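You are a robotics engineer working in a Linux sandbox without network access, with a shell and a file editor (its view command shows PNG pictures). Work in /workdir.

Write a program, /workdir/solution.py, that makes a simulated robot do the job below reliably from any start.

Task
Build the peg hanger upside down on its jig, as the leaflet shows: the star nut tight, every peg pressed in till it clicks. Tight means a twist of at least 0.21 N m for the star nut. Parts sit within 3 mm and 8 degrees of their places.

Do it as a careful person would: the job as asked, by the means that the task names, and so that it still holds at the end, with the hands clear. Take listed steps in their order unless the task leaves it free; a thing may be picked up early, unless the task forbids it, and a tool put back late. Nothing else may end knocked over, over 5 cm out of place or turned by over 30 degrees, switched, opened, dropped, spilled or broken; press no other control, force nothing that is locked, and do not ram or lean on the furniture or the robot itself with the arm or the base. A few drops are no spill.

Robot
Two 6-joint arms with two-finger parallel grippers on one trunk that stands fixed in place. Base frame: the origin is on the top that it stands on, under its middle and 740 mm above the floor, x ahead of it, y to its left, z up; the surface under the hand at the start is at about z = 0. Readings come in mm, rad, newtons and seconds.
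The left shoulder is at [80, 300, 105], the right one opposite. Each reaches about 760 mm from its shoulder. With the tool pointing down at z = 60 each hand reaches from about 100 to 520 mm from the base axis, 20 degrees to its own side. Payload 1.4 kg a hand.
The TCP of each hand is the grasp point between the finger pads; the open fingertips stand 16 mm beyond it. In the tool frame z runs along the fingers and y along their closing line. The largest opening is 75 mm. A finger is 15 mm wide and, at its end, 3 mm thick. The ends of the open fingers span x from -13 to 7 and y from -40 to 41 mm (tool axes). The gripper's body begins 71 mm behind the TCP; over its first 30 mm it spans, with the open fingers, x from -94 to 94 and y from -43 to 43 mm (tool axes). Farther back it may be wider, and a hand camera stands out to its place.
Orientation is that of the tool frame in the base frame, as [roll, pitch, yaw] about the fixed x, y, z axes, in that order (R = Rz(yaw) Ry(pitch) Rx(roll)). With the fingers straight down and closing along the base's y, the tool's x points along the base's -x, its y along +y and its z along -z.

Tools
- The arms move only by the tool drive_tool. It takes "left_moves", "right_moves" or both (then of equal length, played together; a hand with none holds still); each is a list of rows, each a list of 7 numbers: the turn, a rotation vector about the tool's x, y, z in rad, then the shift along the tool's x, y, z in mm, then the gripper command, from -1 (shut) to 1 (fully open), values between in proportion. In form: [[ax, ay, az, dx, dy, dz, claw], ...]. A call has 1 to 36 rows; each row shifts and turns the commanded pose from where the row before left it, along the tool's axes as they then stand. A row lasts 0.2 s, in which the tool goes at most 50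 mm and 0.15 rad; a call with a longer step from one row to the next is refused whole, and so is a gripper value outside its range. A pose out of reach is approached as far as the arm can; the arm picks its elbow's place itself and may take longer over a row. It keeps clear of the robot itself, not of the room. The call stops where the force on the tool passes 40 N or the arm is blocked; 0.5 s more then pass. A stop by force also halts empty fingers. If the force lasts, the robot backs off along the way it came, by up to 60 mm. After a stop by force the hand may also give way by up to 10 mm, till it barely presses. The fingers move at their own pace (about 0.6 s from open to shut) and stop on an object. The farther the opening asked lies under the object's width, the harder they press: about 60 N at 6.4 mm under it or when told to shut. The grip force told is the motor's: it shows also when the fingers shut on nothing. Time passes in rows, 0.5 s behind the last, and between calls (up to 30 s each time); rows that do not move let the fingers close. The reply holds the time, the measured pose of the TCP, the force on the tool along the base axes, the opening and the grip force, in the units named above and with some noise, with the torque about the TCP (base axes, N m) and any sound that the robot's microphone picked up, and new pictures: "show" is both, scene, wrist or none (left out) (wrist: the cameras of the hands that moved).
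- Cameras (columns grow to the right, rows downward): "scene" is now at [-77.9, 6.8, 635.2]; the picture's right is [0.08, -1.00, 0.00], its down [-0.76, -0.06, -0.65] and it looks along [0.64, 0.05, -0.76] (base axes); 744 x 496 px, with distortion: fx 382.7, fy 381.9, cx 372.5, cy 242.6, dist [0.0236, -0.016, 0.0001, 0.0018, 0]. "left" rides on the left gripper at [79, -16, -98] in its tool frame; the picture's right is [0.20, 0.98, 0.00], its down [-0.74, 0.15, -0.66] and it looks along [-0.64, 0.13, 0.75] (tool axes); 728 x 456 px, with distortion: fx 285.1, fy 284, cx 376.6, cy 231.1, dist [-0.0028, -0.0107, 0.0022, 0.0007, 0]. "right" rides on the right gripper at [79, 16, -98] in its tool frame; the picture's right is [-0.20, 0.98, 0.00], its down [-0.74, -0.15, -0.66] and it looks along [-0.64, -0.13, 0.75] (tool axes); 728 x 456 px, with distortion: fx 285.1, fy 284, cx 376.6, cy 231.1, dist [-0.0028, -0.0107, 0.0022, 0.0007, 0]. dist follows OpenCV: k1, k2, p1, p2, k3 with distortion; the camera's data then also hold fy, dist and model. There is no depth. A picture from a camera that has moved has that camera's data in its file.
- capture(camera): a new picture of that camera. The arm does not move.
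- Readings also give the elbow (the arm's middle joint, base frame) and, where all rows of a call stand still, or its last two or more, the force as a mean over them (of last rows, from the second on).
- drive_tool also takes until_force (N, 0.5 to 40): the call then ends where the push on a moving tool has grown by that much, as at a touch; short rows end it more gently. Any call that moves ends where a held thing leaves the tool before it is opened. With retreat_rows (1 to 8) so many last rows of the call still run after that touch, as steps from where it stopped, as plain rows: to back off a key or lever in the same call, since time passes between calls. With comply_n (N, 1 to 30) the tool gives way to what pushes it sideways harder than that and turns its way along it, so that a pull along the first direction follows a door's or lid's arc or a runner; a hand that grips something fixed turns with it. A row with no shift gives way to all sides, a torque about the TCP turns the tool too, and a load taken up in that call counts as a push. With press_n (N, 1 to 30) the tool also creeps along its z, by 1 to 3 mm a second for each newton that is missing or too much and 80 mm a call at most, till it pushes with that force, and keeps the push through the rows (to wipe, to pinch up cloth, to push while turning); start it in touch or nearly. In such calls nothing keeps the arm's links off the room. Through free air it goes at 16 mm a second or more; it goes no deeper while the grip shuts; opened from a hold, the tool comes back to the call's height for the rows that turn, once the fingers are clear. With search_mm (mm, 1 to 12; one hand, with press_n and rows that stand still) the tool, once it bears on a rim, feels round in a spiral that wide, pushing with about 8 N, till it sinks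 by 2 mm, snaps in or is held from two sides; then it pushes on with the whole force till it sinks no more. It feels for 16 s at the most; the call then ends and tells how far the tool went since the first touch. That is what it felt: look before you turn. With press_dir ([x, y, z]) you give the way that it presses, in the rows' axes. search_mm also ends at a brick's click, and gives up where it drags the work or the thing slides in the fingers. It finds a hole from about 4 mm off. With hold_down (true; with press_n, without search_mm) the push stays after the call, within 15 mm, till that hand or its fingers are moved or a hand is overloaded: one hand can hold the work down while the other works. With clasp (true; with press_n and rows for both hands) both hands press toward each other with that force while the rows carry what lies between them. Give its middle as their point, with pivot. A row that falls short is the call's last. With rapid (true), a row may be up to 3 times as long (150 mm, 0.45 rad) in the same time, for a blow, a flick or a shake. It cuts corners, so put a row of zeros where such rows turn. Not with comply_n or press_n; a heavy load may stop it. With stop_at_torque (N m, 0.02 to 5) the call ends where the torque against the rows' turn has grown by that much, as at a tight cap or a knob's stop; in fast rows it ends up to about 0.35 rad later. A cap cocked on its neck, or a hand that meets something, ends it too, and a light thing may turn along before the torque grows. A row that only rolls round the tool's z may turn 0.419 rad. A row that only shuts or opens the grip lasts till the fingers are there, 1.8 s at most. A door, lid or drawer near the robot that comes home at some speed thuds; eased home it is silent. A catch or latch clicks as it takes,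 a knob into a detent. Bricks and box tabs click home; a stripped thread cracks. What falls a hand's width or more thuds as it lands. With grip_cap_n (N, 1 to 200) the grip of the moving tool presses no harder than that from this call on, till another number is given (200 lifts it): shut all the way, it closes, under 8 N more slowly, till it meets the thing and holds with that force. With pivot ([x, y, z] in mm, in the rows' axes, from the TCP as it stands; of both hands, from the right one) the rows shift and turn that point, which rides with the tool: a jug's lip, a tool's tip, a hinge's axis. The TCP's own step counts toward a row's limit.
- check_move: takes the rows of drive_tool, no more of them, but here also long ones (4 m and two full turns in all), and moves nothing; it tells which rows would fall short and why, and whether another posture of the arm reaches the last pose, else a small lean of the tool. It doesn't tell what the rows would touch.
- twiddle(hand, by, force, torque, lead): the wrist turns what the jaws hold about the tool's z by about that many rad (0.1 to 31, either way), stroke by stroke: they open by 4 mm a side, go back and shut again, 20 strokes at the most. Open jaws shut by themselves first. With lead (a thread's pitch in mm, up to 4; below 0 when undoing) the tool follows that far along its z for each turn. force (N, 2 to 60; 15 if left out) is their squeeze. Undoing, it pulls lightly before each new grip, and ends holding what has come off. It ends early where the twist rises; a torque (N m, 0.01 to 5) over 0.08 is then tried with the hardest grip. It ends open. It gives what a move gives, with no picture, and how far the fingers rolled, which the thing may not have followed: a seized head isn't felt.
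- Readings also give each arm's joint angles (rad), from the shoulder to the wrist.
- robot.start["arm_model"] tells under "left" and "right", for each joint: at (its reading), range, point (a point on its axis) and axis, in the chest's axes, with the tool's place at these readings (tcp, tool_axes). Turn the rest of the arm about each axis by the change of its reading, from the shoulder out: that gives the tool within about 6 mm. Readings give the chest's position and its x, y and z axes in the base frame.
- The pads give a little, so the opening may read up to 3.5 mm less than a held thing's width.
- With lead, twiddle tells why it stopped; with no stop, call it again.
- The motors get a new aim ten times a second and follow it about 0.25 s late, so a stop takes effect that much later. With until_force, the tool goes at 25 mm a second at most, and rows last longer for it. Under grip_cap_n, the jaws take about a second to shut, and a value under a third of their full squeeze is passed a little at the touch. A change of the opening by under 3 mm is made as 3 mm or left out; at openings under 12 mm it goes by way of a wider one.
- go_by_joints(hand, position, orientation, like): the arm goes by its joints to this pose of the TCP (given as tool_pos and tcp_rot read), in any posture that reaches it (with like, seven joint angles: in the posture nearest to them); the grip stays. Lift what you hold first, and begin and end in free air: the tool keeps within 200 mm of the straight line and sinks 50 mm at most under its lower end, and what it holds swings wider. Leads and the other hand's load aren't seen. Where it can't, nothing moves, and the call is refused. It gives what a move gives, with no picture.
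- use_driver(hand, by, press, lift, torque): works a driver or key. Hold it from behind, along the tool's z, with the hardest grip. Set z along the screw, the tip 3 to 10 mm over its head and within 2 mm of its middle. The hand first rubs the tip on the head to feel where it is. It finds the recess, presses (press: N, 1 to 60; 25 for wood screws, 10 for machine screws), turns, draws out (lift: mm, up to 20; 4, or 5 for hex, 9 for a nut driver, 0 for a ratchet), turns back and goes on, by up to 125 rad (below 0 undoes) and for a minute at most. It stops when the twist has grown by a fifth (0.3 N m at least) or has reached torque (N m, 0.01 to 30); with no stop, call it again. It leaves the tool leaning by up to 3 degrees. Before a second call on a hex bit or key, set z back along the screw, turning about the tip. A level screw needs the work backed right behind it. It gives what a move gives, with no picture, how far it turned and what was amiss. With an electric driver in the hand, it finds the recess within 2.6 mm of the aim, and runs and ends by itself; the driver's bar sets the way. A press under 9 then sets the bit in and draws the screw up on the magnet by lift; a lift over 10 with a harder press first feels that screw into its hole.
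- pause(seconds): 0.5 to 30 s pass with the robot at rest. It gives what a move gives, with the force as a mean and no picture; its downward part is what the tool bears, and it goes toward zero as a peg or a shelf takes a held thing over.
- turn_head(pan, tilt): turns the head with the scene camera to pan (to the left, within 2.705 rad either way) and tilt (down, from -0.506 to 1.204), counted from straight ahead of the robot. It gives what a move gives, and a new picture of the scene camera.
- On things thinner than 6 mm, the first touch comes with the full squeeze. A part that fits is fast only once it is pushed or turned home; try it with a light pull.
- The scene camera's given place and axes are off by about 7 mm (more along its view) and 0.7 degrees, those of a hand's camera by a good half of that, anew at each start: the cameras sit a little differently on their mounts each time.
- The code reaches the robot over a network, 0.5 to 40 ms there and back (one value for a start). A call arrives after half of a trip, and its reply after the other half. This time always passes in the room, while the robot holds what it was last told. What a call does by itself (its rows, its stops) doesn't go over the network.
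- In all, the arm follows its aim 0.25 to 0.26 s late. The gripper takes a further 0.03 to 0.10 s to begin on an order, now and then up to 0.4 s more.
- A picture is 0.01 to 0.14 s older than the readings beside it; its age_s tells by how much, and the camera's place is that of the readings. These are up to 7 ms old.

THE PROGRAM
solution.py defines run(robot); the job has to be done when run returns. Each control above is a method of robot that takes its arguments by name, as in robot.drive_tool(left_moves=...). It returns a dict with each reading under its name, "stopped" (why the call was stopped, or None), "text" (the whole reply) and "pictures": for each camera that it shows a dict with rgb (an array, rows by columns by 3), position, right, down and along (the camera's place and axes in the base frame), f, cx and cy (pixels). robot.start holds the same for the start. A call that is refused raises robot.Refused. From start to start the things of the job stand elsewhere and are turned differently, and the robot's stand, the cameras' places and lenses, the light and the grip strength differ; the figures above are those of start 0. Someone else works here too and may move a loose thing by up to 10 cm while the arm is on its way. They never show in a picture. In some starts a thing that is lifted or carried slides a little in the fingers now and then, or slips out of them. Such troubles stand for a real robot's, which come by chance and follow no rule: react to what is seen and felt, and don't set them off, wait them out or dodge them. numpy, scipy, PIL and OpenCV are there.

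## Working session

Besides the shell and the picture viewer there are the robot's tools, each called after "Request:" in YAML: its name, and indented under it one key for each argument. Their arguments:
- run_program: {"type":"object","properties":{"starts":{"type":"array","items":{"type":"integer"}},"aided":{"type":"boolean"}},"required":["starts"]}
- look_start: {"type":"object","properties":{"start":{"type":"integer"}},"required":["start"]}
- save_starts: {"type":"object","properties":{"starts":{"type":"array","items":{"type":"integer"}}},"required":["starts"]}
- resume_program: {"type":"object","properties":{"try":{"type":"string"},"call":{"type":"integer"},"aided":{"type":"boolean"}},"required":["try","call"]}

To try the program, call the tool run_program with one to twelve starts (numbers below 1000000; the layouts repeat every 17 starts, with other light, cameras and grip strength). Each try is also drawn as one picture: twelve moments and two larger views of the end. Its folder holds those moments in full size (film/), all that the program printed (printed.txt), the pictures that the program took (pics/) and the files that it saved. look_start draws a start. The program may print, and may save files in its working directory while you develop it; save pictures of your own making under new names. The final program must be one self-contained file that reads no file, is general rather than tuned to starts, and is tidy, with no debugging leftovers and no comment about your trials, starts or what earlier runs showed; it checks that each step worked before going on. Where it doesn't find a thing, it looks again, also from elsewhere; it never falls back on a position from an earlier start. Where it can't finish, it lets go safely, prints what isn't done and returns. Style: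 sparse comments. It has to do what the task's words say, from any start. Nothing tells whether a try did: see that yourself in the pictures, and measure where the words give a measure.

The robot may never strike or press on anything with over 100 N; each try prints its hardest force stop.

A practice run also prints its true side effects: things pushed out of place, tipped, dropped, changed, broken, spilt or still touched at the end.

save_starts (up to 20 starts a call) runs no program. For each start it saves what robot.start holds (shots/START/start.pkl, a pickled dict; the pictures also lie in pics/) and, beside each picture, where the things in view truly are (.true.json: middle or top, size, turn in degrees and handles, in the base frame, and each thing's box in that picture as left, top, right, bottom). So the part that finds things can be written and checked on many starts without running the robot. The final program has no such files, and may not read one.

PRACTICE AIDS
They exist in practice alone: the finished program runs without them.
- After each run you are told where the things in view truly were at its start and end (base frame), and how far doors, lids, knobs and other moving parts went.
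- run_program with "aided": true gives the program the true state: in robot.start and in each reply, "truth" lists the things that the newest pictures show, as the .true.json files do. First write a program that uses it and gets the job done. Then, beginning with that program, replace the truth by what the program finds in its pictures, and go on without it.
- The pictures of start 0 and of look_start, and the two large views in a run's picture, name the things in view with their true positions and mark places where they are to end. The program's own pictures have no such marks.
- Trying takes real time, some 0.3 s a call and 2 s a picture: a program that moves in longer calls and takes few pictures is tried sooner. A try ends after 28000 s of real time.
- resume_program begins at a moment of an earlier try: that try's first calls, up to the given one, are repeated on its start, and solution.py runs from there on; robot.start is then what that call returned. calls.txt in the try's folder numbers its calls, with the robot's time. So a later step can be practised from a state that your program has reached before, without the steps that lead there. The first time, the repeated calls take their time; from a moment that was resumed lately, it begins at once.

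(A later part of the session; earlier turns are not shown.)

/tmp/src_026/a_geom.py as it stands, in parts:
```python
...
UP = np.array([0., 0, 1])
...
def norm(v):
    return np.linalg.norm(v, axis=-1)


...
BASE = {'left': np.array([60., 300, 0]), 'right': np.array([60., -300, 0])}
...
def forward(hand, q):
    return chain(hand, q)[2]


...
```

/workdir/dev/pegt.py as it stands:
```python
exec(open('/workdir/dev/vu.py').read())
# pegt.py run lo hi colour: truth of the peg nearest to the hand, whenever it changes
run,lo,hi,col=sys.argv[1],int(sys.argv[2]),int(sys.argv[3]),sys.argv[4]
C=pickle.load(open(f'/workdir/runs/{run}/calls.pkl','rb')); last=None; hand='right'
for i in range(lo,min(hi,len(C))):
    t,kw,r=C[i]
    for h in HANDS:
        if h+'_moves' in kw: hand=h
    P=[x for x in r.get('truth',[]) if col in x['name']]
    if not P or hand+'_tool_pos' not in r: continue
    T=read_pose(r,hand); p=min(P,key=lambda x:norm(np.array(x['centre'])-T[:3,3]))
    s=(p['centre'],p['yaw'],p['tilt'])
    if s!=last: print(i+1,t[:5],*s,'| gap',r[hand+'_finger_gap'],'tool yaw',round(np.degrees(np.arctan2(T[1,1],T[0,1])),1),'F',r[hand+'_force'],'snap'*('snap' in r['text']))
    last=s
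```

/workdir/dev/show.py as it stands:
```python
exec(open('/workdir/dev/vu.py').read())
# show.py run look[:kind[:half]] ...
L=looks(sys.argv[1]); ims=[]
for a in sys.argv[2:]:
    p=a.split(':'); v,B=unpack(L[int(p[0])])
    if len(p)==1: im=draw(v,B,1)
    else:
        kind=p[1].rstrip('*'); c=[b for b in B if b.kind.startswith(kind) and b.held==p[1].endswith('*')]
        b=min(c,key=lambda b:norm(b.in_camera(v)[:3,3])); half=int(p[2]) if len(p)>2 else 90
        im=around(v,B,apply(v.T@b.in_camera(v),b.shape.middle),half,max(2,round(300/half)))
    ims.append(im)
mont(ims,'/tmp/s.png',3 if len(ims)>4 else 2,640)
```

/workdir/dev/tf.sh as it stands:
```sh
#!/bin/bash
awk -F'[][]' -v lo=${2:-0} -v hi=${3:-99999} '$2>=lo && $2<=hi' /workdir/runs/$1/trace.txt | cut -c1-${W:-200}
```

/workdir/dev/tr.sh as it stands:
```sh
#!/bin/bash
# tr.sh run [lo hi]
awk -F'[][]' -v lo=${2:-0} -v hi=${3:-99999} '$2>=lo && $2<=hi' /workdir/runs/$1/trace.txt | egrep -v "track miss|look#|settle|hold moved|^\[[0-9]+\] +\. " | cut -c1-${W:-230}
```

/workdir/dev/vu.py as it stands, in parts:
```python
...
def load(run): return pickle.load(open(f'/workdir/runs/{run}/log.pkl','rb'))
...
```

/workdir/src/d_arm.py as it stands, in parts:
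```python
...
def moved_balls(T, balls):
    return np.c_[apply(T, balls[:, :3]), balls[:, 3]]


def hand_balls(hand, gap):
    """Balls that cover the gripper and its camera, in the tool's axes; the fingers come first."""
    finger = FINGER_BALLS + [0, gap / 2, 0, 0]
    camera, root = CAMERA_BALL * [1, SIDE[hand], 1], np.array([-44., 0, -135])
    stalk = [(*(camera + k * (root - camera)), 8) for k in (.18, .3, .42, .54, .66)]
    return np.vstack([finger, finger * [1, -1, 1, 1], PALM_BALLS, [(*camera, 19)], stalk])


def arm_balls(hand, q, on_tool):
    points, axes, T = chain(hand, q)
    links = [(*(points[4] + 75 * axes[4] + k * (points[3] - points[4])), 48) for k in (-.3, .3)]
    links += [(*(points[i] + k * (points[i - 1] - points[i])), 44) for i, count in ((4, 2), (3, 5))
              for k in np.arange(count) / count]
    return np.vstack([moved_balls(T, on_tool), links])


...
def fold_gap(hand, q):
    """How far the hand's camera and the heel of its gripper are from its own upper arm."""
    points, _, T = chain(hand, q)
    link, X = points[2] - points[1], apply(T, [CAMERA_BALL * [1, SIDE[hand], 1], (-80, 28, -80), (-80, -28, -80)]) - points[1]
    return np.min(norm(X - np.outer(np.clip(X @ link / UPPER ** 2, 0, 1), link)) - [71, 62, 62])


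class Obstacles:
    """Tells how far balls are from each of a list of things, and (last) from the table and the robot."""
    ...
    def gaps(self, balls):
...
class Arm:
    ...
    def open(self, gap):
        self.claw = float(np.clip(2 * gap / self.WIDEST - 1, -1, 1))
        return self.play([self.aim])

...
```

View /tmp/s.png

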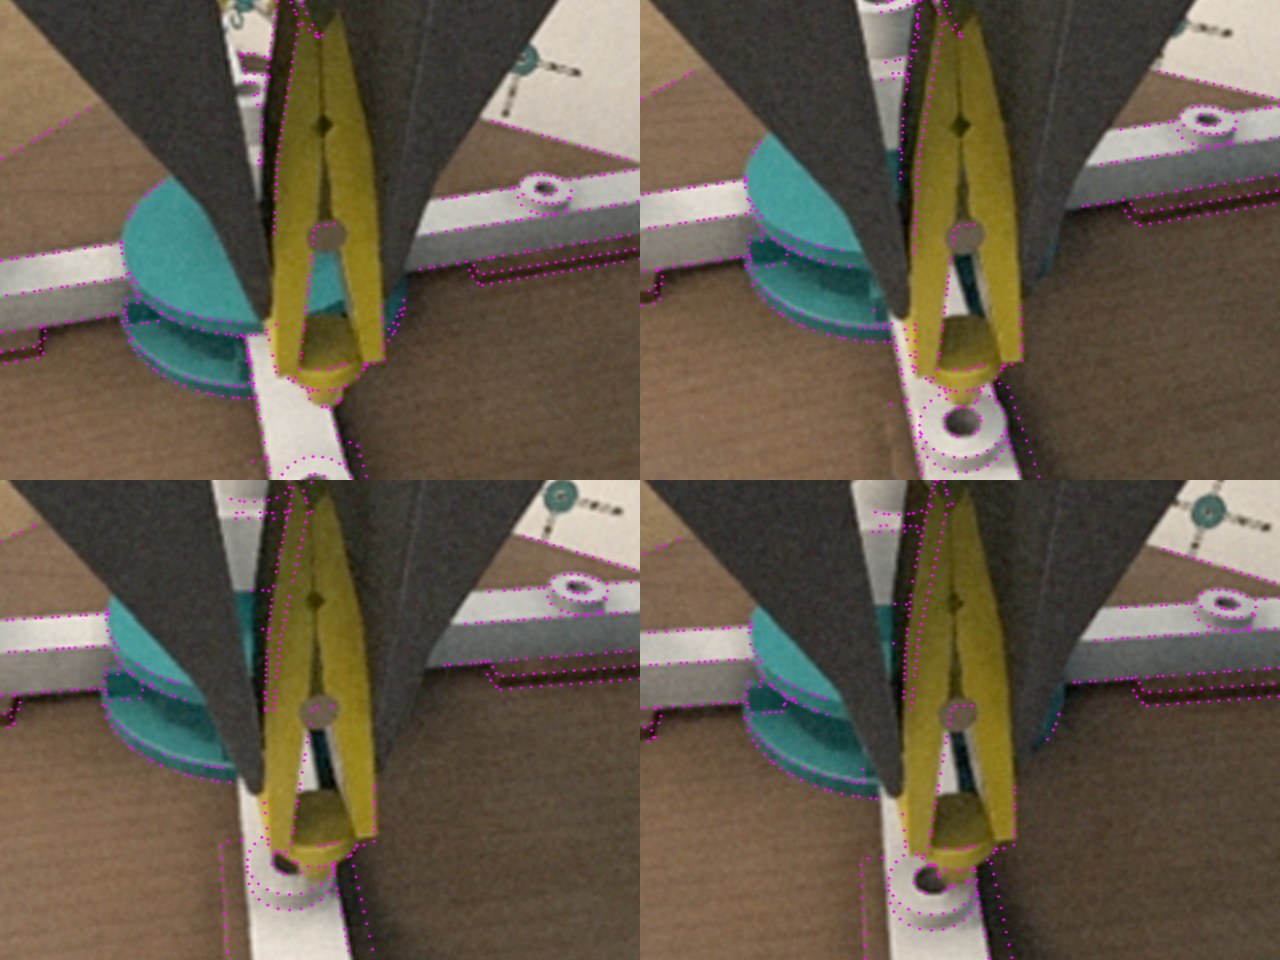

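```bash
cd /workdir && grep -n "PUT DOWN\|TROUBLE\|feel_in left\|MAKE_WAY" runs/027_start59/trace.txt | tail -22 | cut -c1-150; for s in 67 62 55; do echo == $s; grep "PUT DOWN\|TROUBLE\|MAKE_WAY\|DRAG\|SEEK" runs/027_start$s/trace.txt | cut -c1-150; done
```

```text
36:[54]    feel_in left 0.2
66:[84]    feel_in left -0.1
97:[115]    feel_in left 0.3
126:[144]    feel_in left -0.1
159:[177]    feel_in left -0.2
244:[254]    feel_in left 8.3
736:[870] MAKE_WAY red[159, -328, 15]77 
747:[884] PUT DOWN [ 284.7 -252.0   15.0] 166 0
952:[1044]    feel_in left 9.9
953:[1044] TROUBLE the red peg does not go into the stand
954:[1045] TROUBLE no place to put the red peg down
955:[1045] TROUBLE no place to put the red peg down
956:[1045] TROUBLE no place to put the red peg down
957:[1045] TROUBLE no place to put the red peg down
958:[1045] TROUBLE no place to put the red peg down
959:[1045] TROUBLE no place to put the red peg down
960:[1045] TROUBLE no place to put the red peg down
961:[1045] TROUBLE no place to put the red peg down
962:[1045] TROUBLE no place to put the red peg down
963:[1045] TROUBLE no place to put the red peg down
964:[1045] TROUBLE no place to put the red peg down
965:[1045] PUT DOWN [ 412.1 -211.2    9.8] 135 20
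== 67
[26] TROUBLE no free way for the right arm
[27] TROUBLE no free way for the left arm
[28] TROUBLE no free way for the right arm
[28] TROUBLE the hanger arm is not where it seemed to be
[28] SEEK bar[-107, 12, 0]177 
[29] TROUBLE no free way for the left arm
[45] TROUBLE no free way for the left arm
[46] TROUBLE no free way for the left arm
[47] TROUBLE no free way for the left arm
[183] TROUBLE out of the left arm's reach
[184] PUT DOWN [303.0 361.2   0.0] -135 0
[228] MAKE_WAY bar[615, 516, 0]-28 
[241] PUT DOWN [111.8 -44.9   0.0] -90 0
[257] MAKE_WAY bar[118, -171, 0]90 
[269] PUT DOWN [130.9 -92.4   0.0] -45 0
[283] MAKE_WAY bar[219, -178, 0]135 
[295] PUT DOWN [ 112.8 -136.2    0.0] 0 0
[344] TROUBLE the lock disc is not where it was
[344] SEEK disc[729, 227, 0]10 
[350] MAKE_WAY disc[731, 223, 0]7 
[350] DRAG disc[731, 223, 0]7 
[439] TROUBLE the lock disc does not go down on its seat
[809] PUT DOWN [182.6  54.8  15.0] 67 0
[1083] MAKE_WAY red[280, 15, 15]65 
[1096] PUT DOWN [183.5  56.5  15.0] -23 0
[1255] TROUBLE the red peg does not go into the stand
[1256] PUT DOWN [193.3 102.1  15.0] -22 0
[1315] TROUBLE the red peg does not go into the stand
[1316] PUT DOWN [154.4  -1.9  15.0] -63 0
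[1405] TROUBLE the red peg does not go into the stand
[1406] PUT DOWN [267.2  14.8  15.0] -19 0
[1462] PUT DOWN [267.2  13.4  15.0] -63 0
[1506] PUT DOWN [265.5  12.9  15.0] -63 0
[1568] PUT DOWN [265.0  13.6  15.0] -63 0
[1632] PUT DOWN [264.9  14.0  15.0] -63 0
[1685] PUT DOWN [265.7  15.3  15.0] -63 0
[1736] TROUBLE out of the left arm's reach
[1737] PUT DOWN [266.1  16.0  15.0] -62 0
== 62
[804] MAKE_WAY red[157, -295, 15]52 
[821] PUT DOWN [ 189.2 -253.5   15.0] 97 0
[974] TROUBLE the red peg does not go into the stand
[975] PUT DOWN [ 215.7 -210.7   15.0] 142 0
== 55
[189] TROUBLE the star nut is not where it was
[189] SEEK nut[418, -267, 0]52 
[525] TROUBLE the yellow peg does not click in
[685] TROUBLE out of the right arm's reach
[686] PUT DOWN [ 242.1 -201.0   15.0] 151 0
[753] PUT DOWN [ 198.6 -215.7   15.0] 106 0
[944] TROUBLE out of the left arm's reach
```

```bash
cd /workdir && dev/tf.sh 027_start59 870 935 | grep -v "track miss\|settle" | cut -c1-170; python dev/pegt.py 027_start59 884 930 red | cut -c1-100
```

```text
[870] MAKE_WAY red[159, -328, 15]77 
[870] PICK right red[159, -328, 15]77 lean -20 w 16 at [-1.1  0.0 25.5] heading 180 real 1268
[874] look#117 r cam [ 0.4  0.6 -1.8  0.3  0.4  0.2] st:0.84/176 re:0.78/48 gr:0.79/64
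[876] look#118 r cam [ 0.0  0.4 -0.8  0.2  0.2  0.1] st:0.82/156 re:0.83/60 gr:0.78/67
[881]    . shut 16.1 57.2
[884] look#119 r cam [-0.0 -0.0  0.1  0.1  0.1  0.0] st:0.81/170 gr:0.79/77 re*:0.75/37
[884]       hold moved (tool axes) [ 0.1 -0.2 -0.1] [0.8 0.4 0.0] part at [-375.5 -164.5   57.9] [ 1.3  0.1 31.3]
[884] PUT DOWN [ 284.7 -252.0   15.0] 166 0
[886] look#120 r cam [ 0.1  0.3 -0.3 -0.3  0.2  0.1] st:0.81/200 gr:0.81/90 re*:0.74/38
[886]       hold moved (tool axes) [-0.2 -0.2 -0.3] [-0.1 -0.4  0.3] part at [-228.9 -199.3   59.5] [ -1.1   0.9 122.0]
[891] look#121 r cam [-0.0  0.3 -0.7 -0.1  0.1  0.1] st:0.76/185 gr:0.80/105 re*:0.71/38
[891]       hold moved (tool axes) [-0.0 -0.1 -0.2] [-0.0 -0.3  0.2] part at [-226.6 -196.6   29.4] [ -0.5   0.1 122.1]
[897]    . dab off [1.51, -0.45, -5.27] F [-0.5  1.0  1.3]
[898] look#122 r cam [ 0.0  0.2 -0.3 -0.1  0.1  0.0] st:0.77/172 gr:0.80/118 re*:0.74/38
[898]       hold moved (tool axes) [ 0.1 -0.0 -0.1] [-0.0  0.0  0.2] part at [-230.1 -198.2   20.2] [ -0.7   0.1 122.3]
[903]    . dab off [0.44, -0.5, -3.78] F [-0.4  0.4  1.0]
[904] look#123 r cam [ 0.1  0.1  0.1 -0.0  0.0  0.0] st:0.78/162 gr:0.82/112 re*:0.75/40
[904]       hold moved (tool axes) [-0.1  0.0  0.2] [-0.1 -0.6  0.3] part at [-230.7 -199.0   20.9] [ -0.7   0.6 121.9]
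[909]    . dab off [0.48, -0.02, -2.22] F [-0.2  1.1  2.0]
[910] look#124 r cam [ 0.0  0.1 -0.2 -0.1  0.0  0.0] st:0.77/164 gr:0.83/104 re*:0.73/42
[910]       hold moved (tool axes) [-0.2  0.0  0.2] [ 0.0 -0.6  0.3] part at [-230.8 -198.7   22.7] [ -0.4   0.5 122.0]
[910]    . rim off [-2.51, -3.4, 0.0]
[919]    . dab off [-0.25, 0.45, -0.14] F [3.2 0.1 5.1]
[925]    . dab off [-0.16, 0.45, 0.19] F [-0.7 -0.7  1.5]
[934]    . dab off [0.55, 0.56, -0.27] F [-0.5 -0.3  3.9]
885 drive [296.0, -250.0, 81.0] -14.0 2 | gap 16.1 tool yaw 75.3 F [3.8, 0.6, 2.5] 
887 drive [297.0, -249.0, 61.0] -13.0 1 | gap 16.1 tool yaw 75.6 F [-3.6, -1.4, 0.7] 
888 drive [296.0, -248.0, 56.0] -13.0 1 | gap 16.1 tool yaw 75.9 F [-0.2, 0.1, 1.3] 
889 drive [296.0, -248.0, 53.0] -13.0 0 | gap 16.1 tool yaw 75.9 F [-1.2, 0.1, -0.3] 
890 drive [296.0, -247.0, 50.0] -13.0 1 | gap 16.1 tool yaw 75.6 F [1.3, 0.9, 3.6] 
892 drive [293.0, -247.0, 48.0] -13.0 1 | gap 16.1 tool yaw 76.1 F [1.3, 0.4, 1.1] 
893 drive [293.0, -248.0, 47.0] -13.0 1 | gap 16.1 tool yaw 76.0 F [1.2, 1.5, 0.7] 
894 drive [293.0, -249.0, 47.0] -13.0 1 | gap 16.1 tool yaw 76.0 F [0.3, 0.5, 0.2] 
895 drive [293.0, -250.0, 44.0] -13.0 1 | gap 16.1 tool yaw 76.1 F [0.8, 0.6, 0.2] 
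896 drive [294.0, -250.0, 42.0] -13.0 1 | gap 16.1 tool yaw 76.0 F [1.4, 0.7, 0.8] 
897 drive [295.0, -250.0, 40.0] -13.0 1 | gap 16.1 tool yaw 76.0 F [-0.5, 1.0, 1.3] 
899 drive [294.0, -250.0, 41.0] -13.0 1 | gap 16.1 tool yaw 76.0 F [0.8, -0.7, 1.0] 
900 drive [295.0, -251.0, 42.0] -13.0 0 | gap 16.1 tool yaw 75.9 F [-3.4, 0.2, -2.4] 
901 drive [296.0, -251.0, 41.0] -13.0 0 | gap 16.1 tool yaw 75.9 F [-2.2, 0.5, 1.6] 
902 drive [296.0, -251.0, 39.0] -13.0 0 | gap 16.1 tool yaw 75.9 F [2.4, 1.2, 2.0] 
903 drive [296.0, -251.0, 36.0] -13.0 0 | gap 16.1 tool yaw 75.9 F [-0.4, 0.4, 1.0] 
905 drive [295.0, -251.0, 38.0] -13.0 0 | gap 16.1 tool yaw 75.9 F [-2.2, 0.6, -1.1] 
906 drive [296.0, -252.0, 39.0] -13.0 1 | gap 16.1 tool yaw 76.2 F [-7.3, 0.9, -1.5] 
907 drive [296.0, -252.0, 38.0] -13.0 1 | gap 16.1 tool yaw 76.3 F [-1.7, 0.9, 0.7] 
908 drive [296.0, -252.0, 35.0] -13.0 1 | gap 16.1 tool yaw 76.2 F [-0.1, 0.6, 0.4] 
909 drive [296.0, -252.0, 34.0] -13.0 1 | gap 16.1 tool yaw 76.3 F [-0.2, 1.1, 2.0] 
911 drive [296.0, -252.0, 35.0] -13.0 1 | gap 16.1 tool yaw 76.3 F [-1.3, 0.5, -1.4] 
912 drive [298.0, -252.0, 39.0] -13.0 1 | gap 16.1 tool yaw 76.4 F [-6.0, -2.3, -1.5] 
913 drive [298.0, -250.0, 37.0] -13.0 2 | gap 16.1 tool yaw 76.5 F [-7.8, -1.5, -0.6] 
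917 drive [299.0, -250.0, 35.0] -13.0 1 | gap 16.1 tool yaw 76.5 F [7.2, 0.4, 0.7] 
921 drive [300.0, -249.0, 35.0] -13.0 1 | gap 16.1 tool yaw 76.5 F [-3.9, -0.6, -1.4] 
922 drive [300.0, -249.0, 36.0] -13.0 1 | gap 16.1 tool yaw 76.5 F [-2.9, -0.5, -1.0] 
924 drive [300.0, -249.0, 35.0] -13.0 1 | gap 16.1 tool yaw 76.5 F [1.4, -1.8, 0.6] 
925 drive [300.0, -249.0, 34.0] -13.0 1 | gap 16.1 tool yaw 76.5 F [-0.7, -0.7, 1.5] 
926 drive [301.0, -249.0, 36.0] -13.0 1 | gap 16.1 tool yaw 76.5 F [-0.8, -1.0, -1.8] 
927 drive [301.0, -249.0, 37.0] -13.0 1 | gap 16.1 tool yaw 76.5 F [0.2, -1.6, -1.5] 
928 drive [301.0, -249.0, 38.0] -13.0 1 | gap 16.1 tool yaw 76.3 F [-7.1, -0.2, -0.9] 
930 drive [301.0, -248.0, 36.0] -13.0 1 | gap 16.1 tool yaw 76.4 F [3.5, -0.8, 0.3] 
```

```bash
cd /workdir && python dev/show.py 027_start59 '120:red*:130' '121:red*:90' '122:red*:90' '124:red*:90'
```

```text
(no output)
```

View /tmp/s.png

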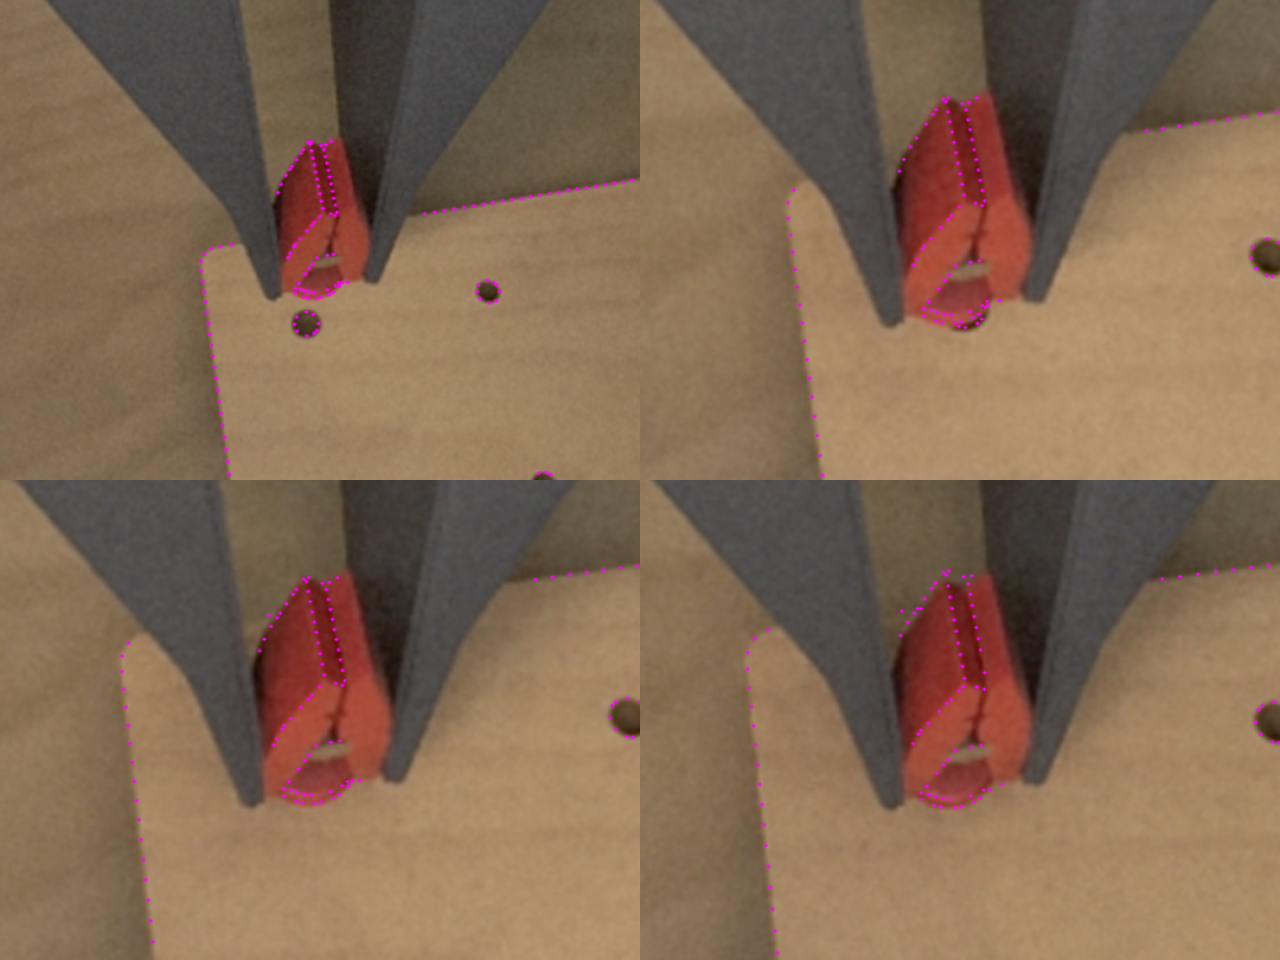

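```bash
cd /workdir && W=170 dev/tr.sh 027_start67 0 470 | grep -v "seated\|feel_in\|ASSEMBLY"; W=170 dev/tr.sh 027_start67 780 1881 | grep -v "seated\|ASSEMBLY\|heard: snap"
```

```text
[6] survey hub[396, 163, 0]1 jig[396, 163, 0]1 leaflet[505, -76, 0]-42 stand[227, 27, 0]66 yellow[254, -41, 15]66 yellow[180, 48, 15]66 yellow[296, 54, 15]66 yellow[249, 
[13] calibrated right [ 0.9 -0.2  0.4 -2.7 -1.5  1.6] [ 2.2  4.3  3.0  0.2  0.1 -0.1] hub [410.8 163.9] 0.6
[21] calibrated left [1.6 0.7 0.0 3.1 1.6 2.1] [-1.3 -4.9 -5.8  0.3  0.0  0.5] hub [397.2 173.9] 2.2
[26] TROUBLE no free way for the right arm
[27] TROUBLE no free way for the left arm
[28] TROUBLE no free way for the right arm
[28] TROUBLE the hanger arm is not where it seemed to be
[28] SEEK bar[-107, 12, 0]177 
[29] TROUBLE no free way for the left arm
[45] TROUBLE no free way for the left arm
[46] TROUBLE no free way for the left arm
[47] TROUBLE no free way for the left arm
[108] seek ends None bar[442, 375, 0]-66
[108] PICK left bar[501, 479, 0]-68 lean 10 w 16 at [34.0  0.0 18.5] heading 0 real 271
[137] PICK left bar[652, 415, 0]142 lean 45 w 16 at [40.9 -0.0 17.8] heading 180 real 299
[168] PICK left bar[444, 373, 0]-66 lean -20 w 16 at [34.9  0.0 21.0] heading 180 real 325
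[183] TROUBLE out of the left arm's reach
[184] PUT DOWN [303.0 361.2   0.0] -135 0
[198] PICK left bar[307, 361, 0]-135 lean 5 w 16 at [37.5 -0.0 18.0] heading 180 real 363
[228] MAKE_WAY bar[615, 516, 0]-28 
[228] PICK left bar[615, 516, 0]-28 lean 45 w 16 at [-4.9  0.0 17.8] heading 0 real 390
[241] PUT DOWN [111.8 -44.9   0.0] -90 0
[253] make_way ends None bar[112, -45, 0]-90
[257] MAKE_WAY bar[118, -171, 0]90 
[257] PICK right bar[118, -171, 0]90 lean -20 w 16 at [49.1  0.0 21.0] heading 0 real 430
[269] PUT DOWN [130.9 -92.4   0.0] -45 0
[280] make_way ends None bar[131, -92, 0]-45
[283] MAKE_WAY bar[219, -178, 0]135 
[283] PICK right bar[219, -178, 0]135 lean 5 w 16 at [34.5  0.0 18.0] heading 0 real 466
[295] PUT DOWN [ 112.8 -136.2    0.0] 0 0
[306] make_way ends None bar[113, -136, 0]-0
[309] PICK left bar[113, -135, 0]-0 lean 10 w 16 at [34.0  0.0 18.5] heading 0 real 494
[341] PICK left disc[729, 227, 0]10 lean 50 w 26 at [-4.5  2.6 21.7] heading -30 real 527
[344] TROUBLE the lock disc is not where it was
[344] SEEK disc[729, 227, 0]10 
[350] seek ends None disc[731, 223, 0]7
[350] MAKE_WAY disc[731, 223, 0]7 
[350] DRAG disc[731, 223, 0]7 
[362] drag ends True disc[688, 297, 0]8
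[362] make_way ends None disc[688, 297, 0]8
[365] PICK left disc[695, 284, 0]8 lean 45 w 26 at [-4.9  0.0 22.4] heading 0 real 565
[439] TROUBLE the lock disc does not go down on its seat
[462] PICK left nut[381, -93, 0]49 lean 15 w 33 at [ 1.3  2.2 18.8] heading -120 real 648
[794]    PRESS True height 1.6
[796] PICK left yellow[300, 62, 15]68 lean 0 w 16 at [ 1.0 -0.0 42.6] heading 180 real 1209
[809] PUT DOWN [182.6  54.8  15.0] 67 0
[834]    feel_in left 0.0
[839] PICK left yellow[183, 54, 15]68 lean 15 w 13.7 at [ 0.0  2.5 31.7] heading -90 real 1260
[900]    PRESS True height -0.1
[902] PICK left yellow[251, 83, 15]65 lean 25 w 16 at [ 3.4 -0.0 41.6] heading 180 real 1372
[951]    PRESS True height 0.1
[953] PICK left red[231, 36, 15]68 lean 15 w 11.75 at [ 0.0  2.5 25.0] heading -90 real 1441
[994]    PRESS True height 0.3
[996] PICK left red[164, 6, 15]74 lean 25 w 16 at [ 3.4 -0.0 24.5] heading 180 real 1502
[1038]    PRESS True height 0.3
[1040] PICK left red[204, 103, 15]-114 lean 20 w 11.75 at [-0.0 -3.0 24.8] heading 90 real 1553
[1081]    PRESS True height -0.2
[1083] MAKE_WAY red[280, 15, 15]65 
[1083] PICK left red[280, 15, 15]65 lean 5 w 11.75 at [ 0.0  1.5 25.4] heading -90 real 1619
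[1096] PUT DOWN [183.5  56.5  15.0] -23 0
[1255]    feel_in left 10.4
[1255] TROUBLE the red peg does not go into the stand
[1256] PUT DOWN [193.3 102.1  15.0] -22 0
[1315]    feel_in left 5.8
[1315] TROUBLE the red peg does not go into the stand
[1316] PUT DOWN [154.4  -1.9  15.0] -63 0
[1405]    feel_in left 6.4
[1405] TROUBLE the red peg does not go into the stand
[1406] PUT DOWN [267.2  14.8  15.0] -19 0
[1443]    feel_in left 1.1
[1448] PICK left red[266, 12, 15]-18 lean 25 w 16 at [-3.4  0.0 24.5] heading 0 real 1969
[1462] PUT DOWN [267.2  13.4  15.0] -63 0
[1487]    feel_in left 0.4
[1492] PICK left red[266, 12, 15]-68 lean 25 w 16 at [-3.4  0.0 24.5] heading 0 real 2003
[1506] PUT DOWN [265.5  12.9  15.0] -63 0
[1544]    feel_in left 0.5
[1549] PICK left red[265, 14, 15]-63 lean 25 w 16 at [-3.4  0.0 24.5] heading 0 real 2044
[1568] PUT DOWN [265.0  13.6  15.0] -63 0
[1614]    feel_in left 0.1
[1619] PICK left red[265, 13, 15]-63 lean 25 w 16 at [-3.4  0.0 24.5] heading 0 real 2095
[1632] PUT DOWN [264.9  14.0  15.0] -63 0
[1666]    feel_in left 0.0
[1671] PICK left red[266, 13, 15]-64 lean 25 w 16 at [-3.4  0.0 24.5] heading 0 real 2135
[1685] PUT DOWN [265.7  15.3  15.0] -63 0
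[1716]    feel_in left 0.2
[1721] PICK left red[267, 14, 15]-64 lean 25 w 16 at [-3.4  0.0 24.5] heading 0 real 2172
[1736] TROUBLE out of the left arm's reach
[1737] PUT DOWN [266.1  16.0  15.0] -62 0
[1771]    feel_in left 0.2
[1776] PICK left red[267, 15, 15]-63 lean 30 w 16 at [-3.9  0.0 32.0] heading 0 real 2228
[1826]    PRESS True height -0.9
[1828] PICK left green[200, -18, 15]74 lean 20 w 13.7 at [ 0.0  3.0 28.3] heading -90 real 2314
[1874]    PRESS True height -0.4
[1881] real 2411
```

```bash
cd /workdir && python - <<'EOF'
exec(open('/workdir/dev/vu.py').read())
C=pickle.load(open('runs/027_start67/calls.pkl','rb'))
for i in (228,232,253,256,260,281,283,286,307,309):
    print(i,[(x['centre'],x['yaw'],x['tilt']) for x in C[i][2].get('truth',[]) if 'arm' in x['name'] and x['centre'][2]<60])
EOF
dev/tf.sh 027_start67 250 312 | grep "look#\|inspect" | cut -c1-200
```

```text
228 [([687.0, 460.0, 9.0], -32.0, 0)]
232 [([687.0, 460.0, 9.0], -32.0, 0)]
253 [([115.0, -120.0, 9.0], -93.0, 0)]
256 [([115.0, -120.0, 9.0], -93.0, 0)]
260 [([115.0, -120.0, 9.0], -93.0, 0)]
281 [([171.0, -138.0, 9.0], 132.0, 0)]
283 [([171.0, -138.0, 9.0], 132.0, 0)]
286 [([171.0, -138.0, 9.0], 132.0, 0)]
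307 [([169.0, -140.0, 9.0], -3.0, 0)]
309 [([169.0, -140.0, 9.0], -3.0, 0)]
[257] look#55 r cam [ 0.1  0.1  0.4 -0.2 -0.0  0.1] st:0.70/60 ye:0.71/58 ye:0.00/49 re:0.74/78 re:0.74/71 re:0.42/17 gr:0.72/46 ba:0.56/249 nu:0.75/77
[257]    . inspect True bar[118, -171, 0]90
[260] look#56 r cam [-0.1  0.1  0.1 -0.2 -0.1  0.1] ji:0.60/16 st:0.00/50 ye:0.31/31 ye:0.08/10 re:0.74/30 ba:0.66/204 nu:0.73/79
[262] look#57 r cam [-0.3  0.3 -2.2  0.5  0.2 -0.1] st:0.45/34 ye:0.47/14 re:0.01/8 ba:0.69/238 nu:0.72/83
[269] look#58 r cam [-0.0 -0.0  0.0  0.0  0.0  0.0] st:0.29/33 ye:0.80/85 nu:0.74/82 ba*:0.56/152
[271] look#59 r cam [-0.0 -0.0 -0.2 -0.1  0.2  0.0] st:0.85/34 ye:0.82/88 gr:0.72/106 nu:0.71/106 ba*:0.56/152
[276] look#60 r cam [0.1 0.1 0.0 0.0 0.0 0.0] st:0.85/32 ye:0.80/57 gr:0.74/59 nu:0.67/34 ba*:0.57/155
[283] look#61 r cam [ 0.1  0.0  0.6 -0.2  0.1  0.1] ji:0.03/14 st:0.76/53 ye:0.82/105 ye:0.67/74 ye:0.69/14 re:0.71/68 re:0.67/24 gr:0.72/90 ba:0.84/313
[283]    . inspect True bar[219, -178, 0]135
[286] look#62 r cam [-0.8  0.4 -0.2  0.1 -0.1  0.1] hu:0.52/38 ji:0.58/63 st:0.65/46 ye:0.78/102 ye:0.62/70 ye:0.69/82 re:0.74/62 re:0.77/68 re:0.73/19 gr:0.75/68 ba:0.63/114 ba:0.84/195 nu:0.67/106
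[288] look#63 r cam [-0.1 -0.1 -0.0 -0.0 -0.1  0.0] hu:0.50/9 ji:0.65/20 st:0.72/37 ye:0.79/118 ye:0.65/68 ye:0.62/86 re:0.77/61 re:0.77/74 gr:0.75/32 ba:0.84/230 nu:0.76/10
[295] look#64 r cam [ 0.0 -0.2  0.1 -0.0 -0.0  0.1] hu:0.51/16 ji:0.67/28 st:0.72/42 ye:0.79/112 ye:0.63/72 ye:0.58/85 re:0.76/60 re:0.77/78 re:0.54/44 gr:0.75/87 nu:0.80/12 ba*:0.86/166
[297] look#65 r cam [ 0.4 -0.2  0.4 -0.1  0.2  0.0] ji:0.68/34 st:0.70/50 ye:0.80/126 ye:0.74/86 ye:0.46/34 re:0.80/92 re:0.75/74 re:0.79/88 gr:0.79/118 ba*:0.85/168
[302] look#66 r cam [ 0.0 -0.0 -0.0  0.0 -0.0 -0.0] st:0.72/45 ye:0.81/118 ye:0.75/38 re:0.71/40 re:0.69/72 re:0.73/56 gr:0.79/133 ba*:0.86/164
[309] look#67 r cam [ 0.0  0.0  0.6 -0.2  0.0  0.0] ji:0.03/30 st:0.77/52 ye:0.83/105 ye:0.66/74 ye:0.68/10 re:0.74/68 re:0.72/26 gr:0.70/89 ba:0.81/293
[309]    . inspect True bar[113, -135, 0]-0
```

```bash
cd /workdir && python dev/show.py 027_start67 53 54 55 57
```

```text
(no output)
```

View /tmp/s.png

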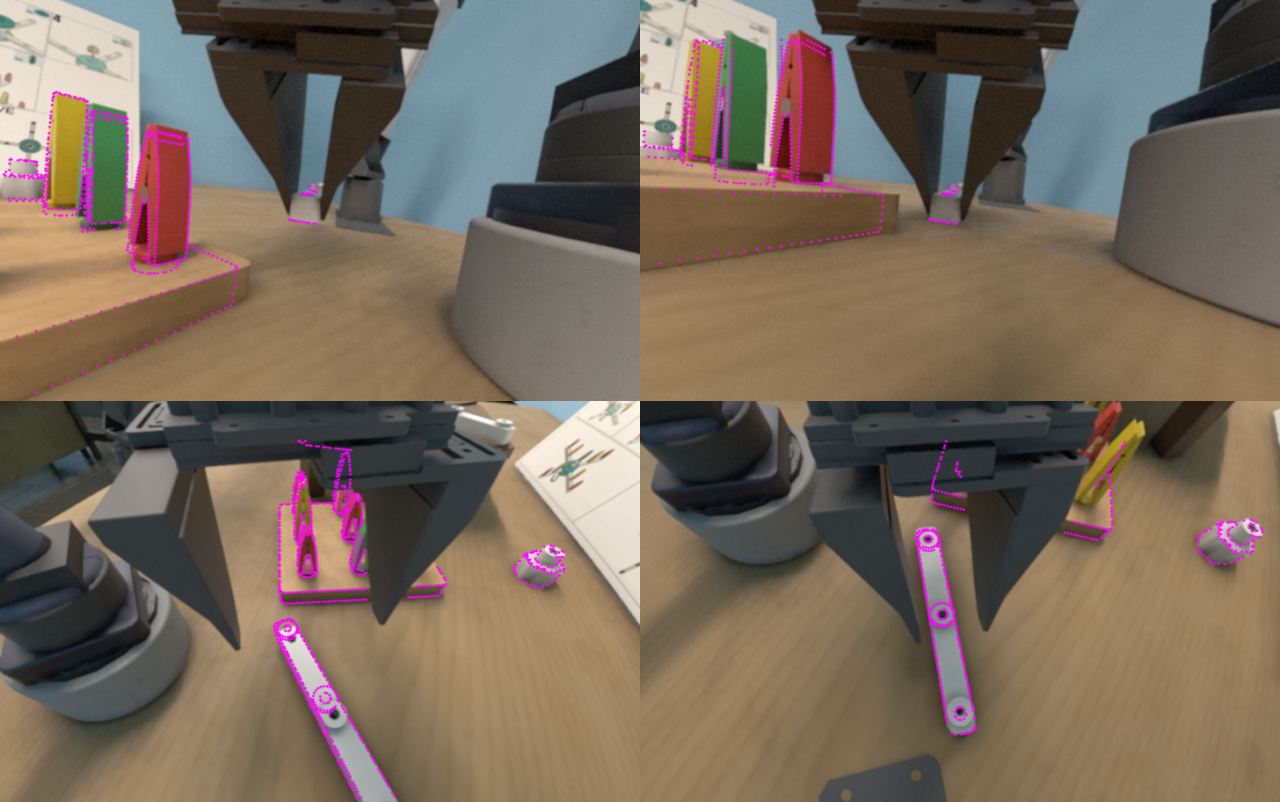

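```bash
cd /workdir && grep -n -m3 -B6 "TROUBLE" runs/027_start56/trace.txt | cut -c1-330; grep "TROUBLE\|PICK" runs/027_start56/trace.txt | cut -c1-120 | head -24
```

```text
70-[87]       track miss [ 0.3 -0.2  2.8 -0.0 -0.0 -0.0] lead [-0.4  0.4  0.8] F [ 2.4 -2.7  1.7]
71-[87]    feel_in left -0.2
72-[90] look#13 l cam [ 0.2 -0.0 -0.1  0.0  0.1  0.0] hu:0.70/222 ji:0.71/204 st:0.51/42 ye:0.79/28 ye:0.58/34 re:0.73/40 ba:0.76/93 ba:0.87/164 di:0.83/83
73-[90]    seated bar [-0.1  0.2 -0.2 -0.0  0.0 -0.1]
74-[90] PICK left bar[167, 214, 0]-4 lean 45 w 16 at [43.1  0.0 17.8] heading 0 real 103
75-[92]     drive_tool None ["left hand out of reach, approached as far as the arm can: row 16 (row 16: the arm would meet the robot's body; short by 29.0 mm and 0.105 rad)"]
76:[92] TROUBLE the left arm was stopped on its way
77-[92] PICK left bar[167, 214, 0]-4 lean 45 w 16 at [43.1  0.0 17.8] heading 0 real 107
78-[95]     drive_tool None ["left hand out of reach, approached as far as the arm can: row 2 (row 2: the arm would meet the robot's body; short by 30.0 mm and 0.105 rad)"]
79:[95] TROUBLE the left arm was stopped on its way
80-[95] PICK left bar[167, 214, 0]-4 lean 45 w 16 at [43.1  0.0 17.8] heading 0 real 109
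81-[98]     drive_tool None ["left hand out of reach, approached as far as the arm can: row 2 (row 2: the arm would meet the robot's body; short by 31.0 mm and 0.105 rad)"]
82:[98] TROUBLE the left arm was stopped on its way
[24] PICK left bar[289, 383, 0]-1 lean 25 w 16 at [32.6  0.0 19.0] heading 0 real 38
[57] PICK left bar[394, 265, 0]173 lean 15 w 16 at [38.5 -0.0 18.8] heading 180 real 72
[90] PICK left bar[167, 214, 0]-4 lean 45 w 16 at [43.1  0.0 17.8] heading 0 real 103
[92] TROUBLE the left arm was stopped on its way
[92] PICK left bar[167, 214, 0]-4 lean 45 w 16 at [43.1  0.0 17.8] heading 0 real 107
[95] TROUBLE the left arm was stopped on its way
[95] PICK left bar[167, 214, 0]-4 lean 45 w 16 at [43.1  0.0 17.8] heading 0 real 109
[98] TROUBLE the left arm was stopped on its way
[98] PICK left bar[167, 214, 0]-4 lean 45 w 16 at [43.1  0.0 17.8] heading 0 real 111
[101] TROUBLE the left arm was stopped on its way
[101] PICK left bar[167, 214, 0]-4 lean 45 w 16 at [43.1  0.0 17.8] heading 0 real 114
[104] TROUBLE the left arm was stopped on its way
[104] PICK left bar[167, 214, 0]-4 lean 45 w 16 at [43.1  0.0 17.8] heading 0 real 116
[107] TROUBLE the left arm was stopped on its way
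[107] PICK left bar[167, 214, 0]-4 lean 45 w 16 at [43.1  0.0 17.8] heading 0 real 118
[110] TROUBLE the left arm was stopped on its way
[110] PICK left bar[167, 214, 0]-4 lean 45 w 16 at [43.1  0.0 17.8] heading 0 real 120
[113] TROUBLE the left arm was stopped on its way
[113] PICK left bar[167, 214, 0]-4 lean 45 w 16 at [43.1  0.0 17.8] heading 0 real 122
[116] TROUBLE the left arm was stopped on its way
[116] PICK right bar[158, 145, 0]2 lean 15 w 16 at [33.5  0.0 18.8] heading 0 real 124
[150] PICK left bar[166, 215, 0]-4 lean 5 w 16 at [46.5  0.0 18.0] heading 0 real 170
[177] PICK right bar[158, 151, 0]-135 lean 5 w 16 at [37.5 -0.0 18.0] heading 180 real 206
[208] PICK left disc[466, 187, 0]18 lean 25 w 26 at [-3.0  1.7 23.6] heading -30 real 252
```

```bash
cd /workdir && W=150 dev/tr.sh 027_start55 660 1169 | grep -v "seated\|heard: snap"; grep -B5 "TROUBLE out of" runs/027_start55/trace.txt | cut -c1-140; grep -h "PRESS" runs/027_start*/trace.txt | awk '{print $3,$5}' | sort -k2 -n | awk '{printf "%s%s ", substr($1,1,1),$2}'
```

```text
[668]    PRESS True height 0.6
[670] PICK right yellow[275, -301, 15]105 lean 30 w 16 at [ 3.9 -0.0 30.8] heading 180 real 989
[685] TROUBLE out of the right arm's reach
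[686] PUT DOWN [ 242.1 -201.0   15.0] 151 0
[734]    feel_in left 0.3
[739] PICK left yellow[249, -199, 15]150 lean 35 w 16 at [ 4.3 -0.0 30.5] heading 180 real 1067
[753] PUT DOWN [ 198.6 -215.7   15.0] 106 0
[828]    feel_in left 0.8
[834] PICK right yellow[198, -214, 15]105 lean 30 w 16 at [-3.9  0.0 30.8] heading 0 real 1156
[887]    PRESS True height -0.3
[889] PICK right red[176, -327, 15]104 lean 10 w 16 at [ 2.0 -0.0 25.2] heading 180 real 1246
[935]    PRESS True height -0.2
[937] PICK left red[207, -264, 15]-74 lean 30 w 16 at [-3.9  0.0 24.2] heading 0 real 1321
[944] TROUBLE out of the left arm's reach
[946] PICK left red[263, -253, 15]107 lean 35 w 16 at [ 4.3 -0.0 31.6] heading 180 real 1333
[1008]    PRESS True height -0.3
[1010] PICK right red[214, -266, 15]-74 lean 35 w 16 at [-4.3  0.0 31.6] heading 0 real 1421
[1056]    PRESS True height -1.4
[1058] PICK left red[145, -227, 15]105 lean 35 w 16 at [ 4.3 -0.0 31.6] heading 180 real 1489
[1103]    PRESS True height -0.4
[1105] PICK right green[228, -315, 15]107 lean 25 w 16 at [ 3.4 -0.0 28.0] heading 180 real 1557
[1161]    PRESS True height -0.1
[1168]    ASSEMBLY looked over 0.03 hu[0.6 0.2 0.0]-0.3 ye1.1 ye0.0 ye-0.4 ye0.0 re1.2 re0.5 re-0.2 re0.6 gr-1.8 ba[-26.1   0.9  93.8]1.2 ba[27.5 -0.5
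[1169]    ASSEMBLY end hu[0.6 0.2 0.0]-0.3 ye1.1 ye0.0 ye-0.4 ye0.0 re1.2 re0.5 re-0.2 re0.6 gr-1.8 ba[-26.1   0.9  93.8]1.2 ba[27.5 -0.5 93.8]0.1 ba[
[1169] real 1644
[680]    . shut 15.8 57.8
[683] look#93 r cam [ 0.7  0.0 -0.5  0.3 -0.0  0.2] st:0.77/77 re:0.80/109 re:0.83/113 re:0.82/146 gr:0.81/134 ye*:0.73/108
[683]       hold moved (tool axes) [ 0.7  0.9 -1.7] [-1.0 -1.3 -0.5] part at [-266.2 -216.6   59.3] [-0.6  2.1 63.5]
[685] look#94 r cam [ 1.5 -1.3 -1.3  0.5  0.2  0.0] ji:0.48/69 ye:0.76/58 ba:0.78/143 nu:0.24/16 ye*:0.72/106
[685]       hold moved (tool axes) [-0.0  0.1 -0.2] [-0.0 -0.3 -0.2] part at [ 88.5  -0.5 156.0] [   6.5    1.0 -179.0]
[685] TROUBLE out of the right arm's reach
--
[933]     drive_tool None ['heard: snap']
[935]    PRESS True height -0.2
[937] PICK left red[207, -264, 15]-74 lean 30 w 16 at [-3.9  0.0 24.2] heading 0 real 1321
[941] look#121 l cam [ 0.1 -2.5  0.0  0.5  0.0  0.1] st:0.80/86 re:0.87/99 re:0.76/96 gr:0.68/79
[943] look#122 l cam [-0.1  0.2  0.6 -0.2 -0.0  0.0] st:0.68/117 re:0.84/125 re:0.76/120 re:0.85/73 gr:0.71/62
[944] TROUBLE out of the left arm's reach
T-1.4 T-0.9 T-0.8 T-0.7 T-0.5 T-0.4 T-0.4 T-0.4 T-0.4 T-0.3 T-0.3 T-0.2 T-0.2 T-0.2 T-0.2 T-0.2 T-0.2 T-0.2 T-0.1 T-0.1 T-0.1 T-0.1 T-0.1 T-0.1 T-0.1 T-0.1 T-0.0 T-0.0 T-0.0 T-0.0 T-0.0 T-0.0 T-0.0 T-0.0 T0.0 T0.0 T0.0 T0.0 T0.1 T0.1 T0.1 T0.1 T0.1 T0.1 T0.1 T0.1 T0.1 T0.1 T0.1 T0.1 T0.1 T0.1 T0.1 T0.1 T0.2 T0.2 T0.2 T0.2 T0.2 T0.2 T0.2 T0.2 T0.2 T0.2 T0.3 T0.3 T0.3 T0.3 T0.3 T0.3 T0.3 T0.3 T0.3 T0.3 T0.3 T0.3 T0.3 T0.3 T0.3 T0.4 T0.4 T0.4 T0.4 T0.4 T0.4 T0.4 T0.4 T0.4 T0.4 T0.5 T0.5 T0.5 T0.5 T0.6 T0.6 T0.6 T0.6 T0.6 T0.7 T0.7 T0.7 T0.8 T0.9 T1.2 T1.6 T1.6 F9.9 F10.3 
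```

```bash
cd /workdir && python - <<'EOF'
exec(open('/workdir/dev/vu.py').read())
C=pickle.load(open('runs/027_start54/calls.pkl','rb')); last=None
for i,(t,kw,r) in enumerate(C):
    for x in r.get('truth',[]):
        if 'red' in x['name'] and norm(np.array(x['centre'])-[215,-356,131])<5:
            s=(x['centre'],x['tilt'],x['foot_top_z'])
            if s!=last or 'snap' in r['text']: print(i+1,*s,r.get('right_force'),'snap'*('snap' in r['text']))
            last=s
EOF
grep -h "to square\|squared\|looked over" runs/027_start*/trace.txt | cut -c1-42 | paste -sd' ' | fold -w 200
```

```text
822 [215.0, -357.0, 135.0] 1 [106.0, 164.0] [0.4, -0.5, 12.1] 
823 [215.0, -357.0, 134.0] 1 [105.0, 164.0] [0.6, -0.2, 14.3] 
824 [215.0, -357.0, 132.0] 1 [102.0, 161.0] [1.6, -0.2, 14.7] snap
847 [214.0, -357.0, 132.0] 1 [102.0, 161.0] [2.0, 0.8, 2.3] 
852 [214.0, -357.0, 132.0] 0 [102.0, 161.0] [0.5, -0.3, 3.9] 
854 [214.0, -356.0, 132.0] 0 [102.0, 161.0] [-3.6, -0.8, -5.1] 
862 [215.0, -356.0, 132.0] 0 [102.0, 161.0] [1.1, 0.6, 2.7] 
868 [215.0, -356.0, 132.0] 0 [102.0, 161.0] [-0.8, -1.3, 13.0] snap
[464]    ASSEMBLY to square -3.80 hu[-0.0  [471]    ASSEMBLY squared 0.07 hu[-0.2 -0. [932]    ASSEMBLY looked over -0.33 hu[0.4 [450]    ASSEMBLY to square -3.31 hu[ 0.0  [457]    ASSEMBLY squared -0
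.16 hu[ 0.0 -0 [876]    ASSEMBLY looked over -0.02 hu[0.4 [460]    ASSEMBLY to square -3.18 hu[-0.4  [464]    ASSEMBLY squared -0.14 hu[-0.4  0 [1168]    ASSEMBLY looked over 0.03 hu[0.6 [512]    ASSE
MBLY to square -3.40 hu[ 0.1  [519]    ASSEMBLY squared -0.12 hu[ 0.6 -0 [960]    ASSEMBLY to square -1.12 hu[0.6 0 [967]    ASSEMBLY squared -0.11 hu[0.6 0.3 [974]    ASSEMBLY looked over -0.26 hu[0.
6 [528]    ASSEMBLY to square -3.67 hu[0.0 0 [535]    ASSEMBLY squared -0.07 hu[ 0.4 -0 [968]    ASSEMBLY looked over 0.25 hu[0.3  [488]    ASSEMBLY to square -3.18 hu[-0.3  [495]    ASSEMBLY squared 
-0.18 hu[-0.7  0 [433]    ASSEMBLY to square -3.68 hu[ 0.2  [437]    ASSEMBLY squared -0.32 hu[0.1 0.3 [1128]    ASSEMBLY looked over -0.58 hu[-0 [467]    ASSEMBLY to square -3.74 hu[-0.2  [471]    AS
SEMBLY squared -0.27 hu[ 0.6 -0 [899]    ASSEMBLY looked over 0.25 hu[ 0.9 [415]    ASSEMBLY to square -3.02 hu[ 0.2  [422]    ASSEMBLY squared -0.25 hu[ 0.0 -0 [870]    ASSEMBLY to square 0.75 hu[0.8
 0. [880]    ASSEMBLY squared 0.23 hu[0.6 0.4  [886]    ASSEMBLY looked over 0.28 hu[1.1  [498]    ASSEMBLY to square -3.57 hu[-0.1  [505]    ASSEMBLY squared 0.02 hu[-0.5 -0. [1004]    ASSEMBLY looke
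d over -0.37 hu[1. [476]    ASSEMBLY to square -3.69 hu[ 0.2  [483]    ASSEMBLY squared -0.09 hu[-0.2  0 [989]    ASSEMBLY to square 1.35 hu[-0.3   [996]    ASSEMBLY squared -0.07 hu[-0.5  0 [1002]   
 ASSEMBLY looked over -0.09 hu[-0 [693]    ASSEMBLY to square -3.80 hu[-0.1  [700]    ASSEMBLY squared -0.10 hu[0.3 0.0 [1880]    ASSEMBLY looked over 0.18 hu[0.5
```

```bash
cd /workdir && cat > /tmp/d3.py <<'EOF'
exec(open('/workdir/dev/vu.py').read())
D=pickle.load(open('runs/026_start0/selfc.pkl','rb')); obs=Obstacles([]); rows=[]
for h,q,t in D:
    if fold_gap(h,q)>23 and obs.gaps(arm_balls(h,q,hand_balls(h,30))).min()>1.5:
        T=forward(h,q); B=moved_balls(T,hand_balls(h,30)); rows.append(('body' in t,np.min(norm(B[:,:2]-BASE[h][:2])-B[:,3]),np.min(norm(B[:,:3]-BASE[h]-UP*50)-B[:,3])))
R=np.array(rows)
for k in (1,2):
  for thr in (85,95,105,115,125): print(k,thr,'bad left',((R[:,k]>thr)&(R[:,0]>0)).sum(),'good lost',((R[:,k]<thr)&(R[:,0]==0)).sum())
EOF
python /tmp/d3.py; grep -h "hold moved" runs/027_start*/trace.txt | python -c "
import sys,re
import numpy as np
A=np.array([[float(x) for x in re.findall(r'-?\d+\.\d',l)[:6]] for l in sys.stdin])
print(len(A),np.percentile(np.linalg.norm(A[:,:3],axis=1),[50,90,99,100]),np.percentile(np.linalg.norm(A[:,3:],axis=1),[50,90,99,100]))"
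python - <<'EOF'
import pickle,glob,collections,re
c=collections.Counter()
for f in glob.glob('/workdir/runs/02[37]_*/calls.pkl'):
    for t,kw,r in pickle.load(open(f,'rb')):
        for l in r['text'].split('\n'):
            if l and not re.match(r'(left|right)_|t:|chest|head|(left|right) joints',l) and t not in('capture','turn_head'): c[re.sub(r'[\d.]+','N',l)[:100]]+=1
print(c.most_common(12))
EOF
```

```text
1 85 bad left 7 good lost 75
1 95 bad left 2 good lost 118
1 105 bad left 1 good lost 162
1 115 bad left 0 good lost 210
1 125 bad left 0 good lost 254
2 85 bad left 20 good lost 1
2 95 bad left 10 good lost 10
2 105 bad left 2 good lost 22
2 115 bad left 1 good lost 50
2 125 bad left 0 good lost 84
879 [0.24494897 1.25935596 2.69647646 5.31977443] [0.36055513 1.37326835 3.78881561 9.14877041]
[('heard: snap', 140), ('left hand out of reach, approached as far as the arm can: row N (row N: the arm would meet the robot', 9), ('right hand out of reach, approached as far as the arm can: row N (row N: the arm would meet the robo', 3)]
```

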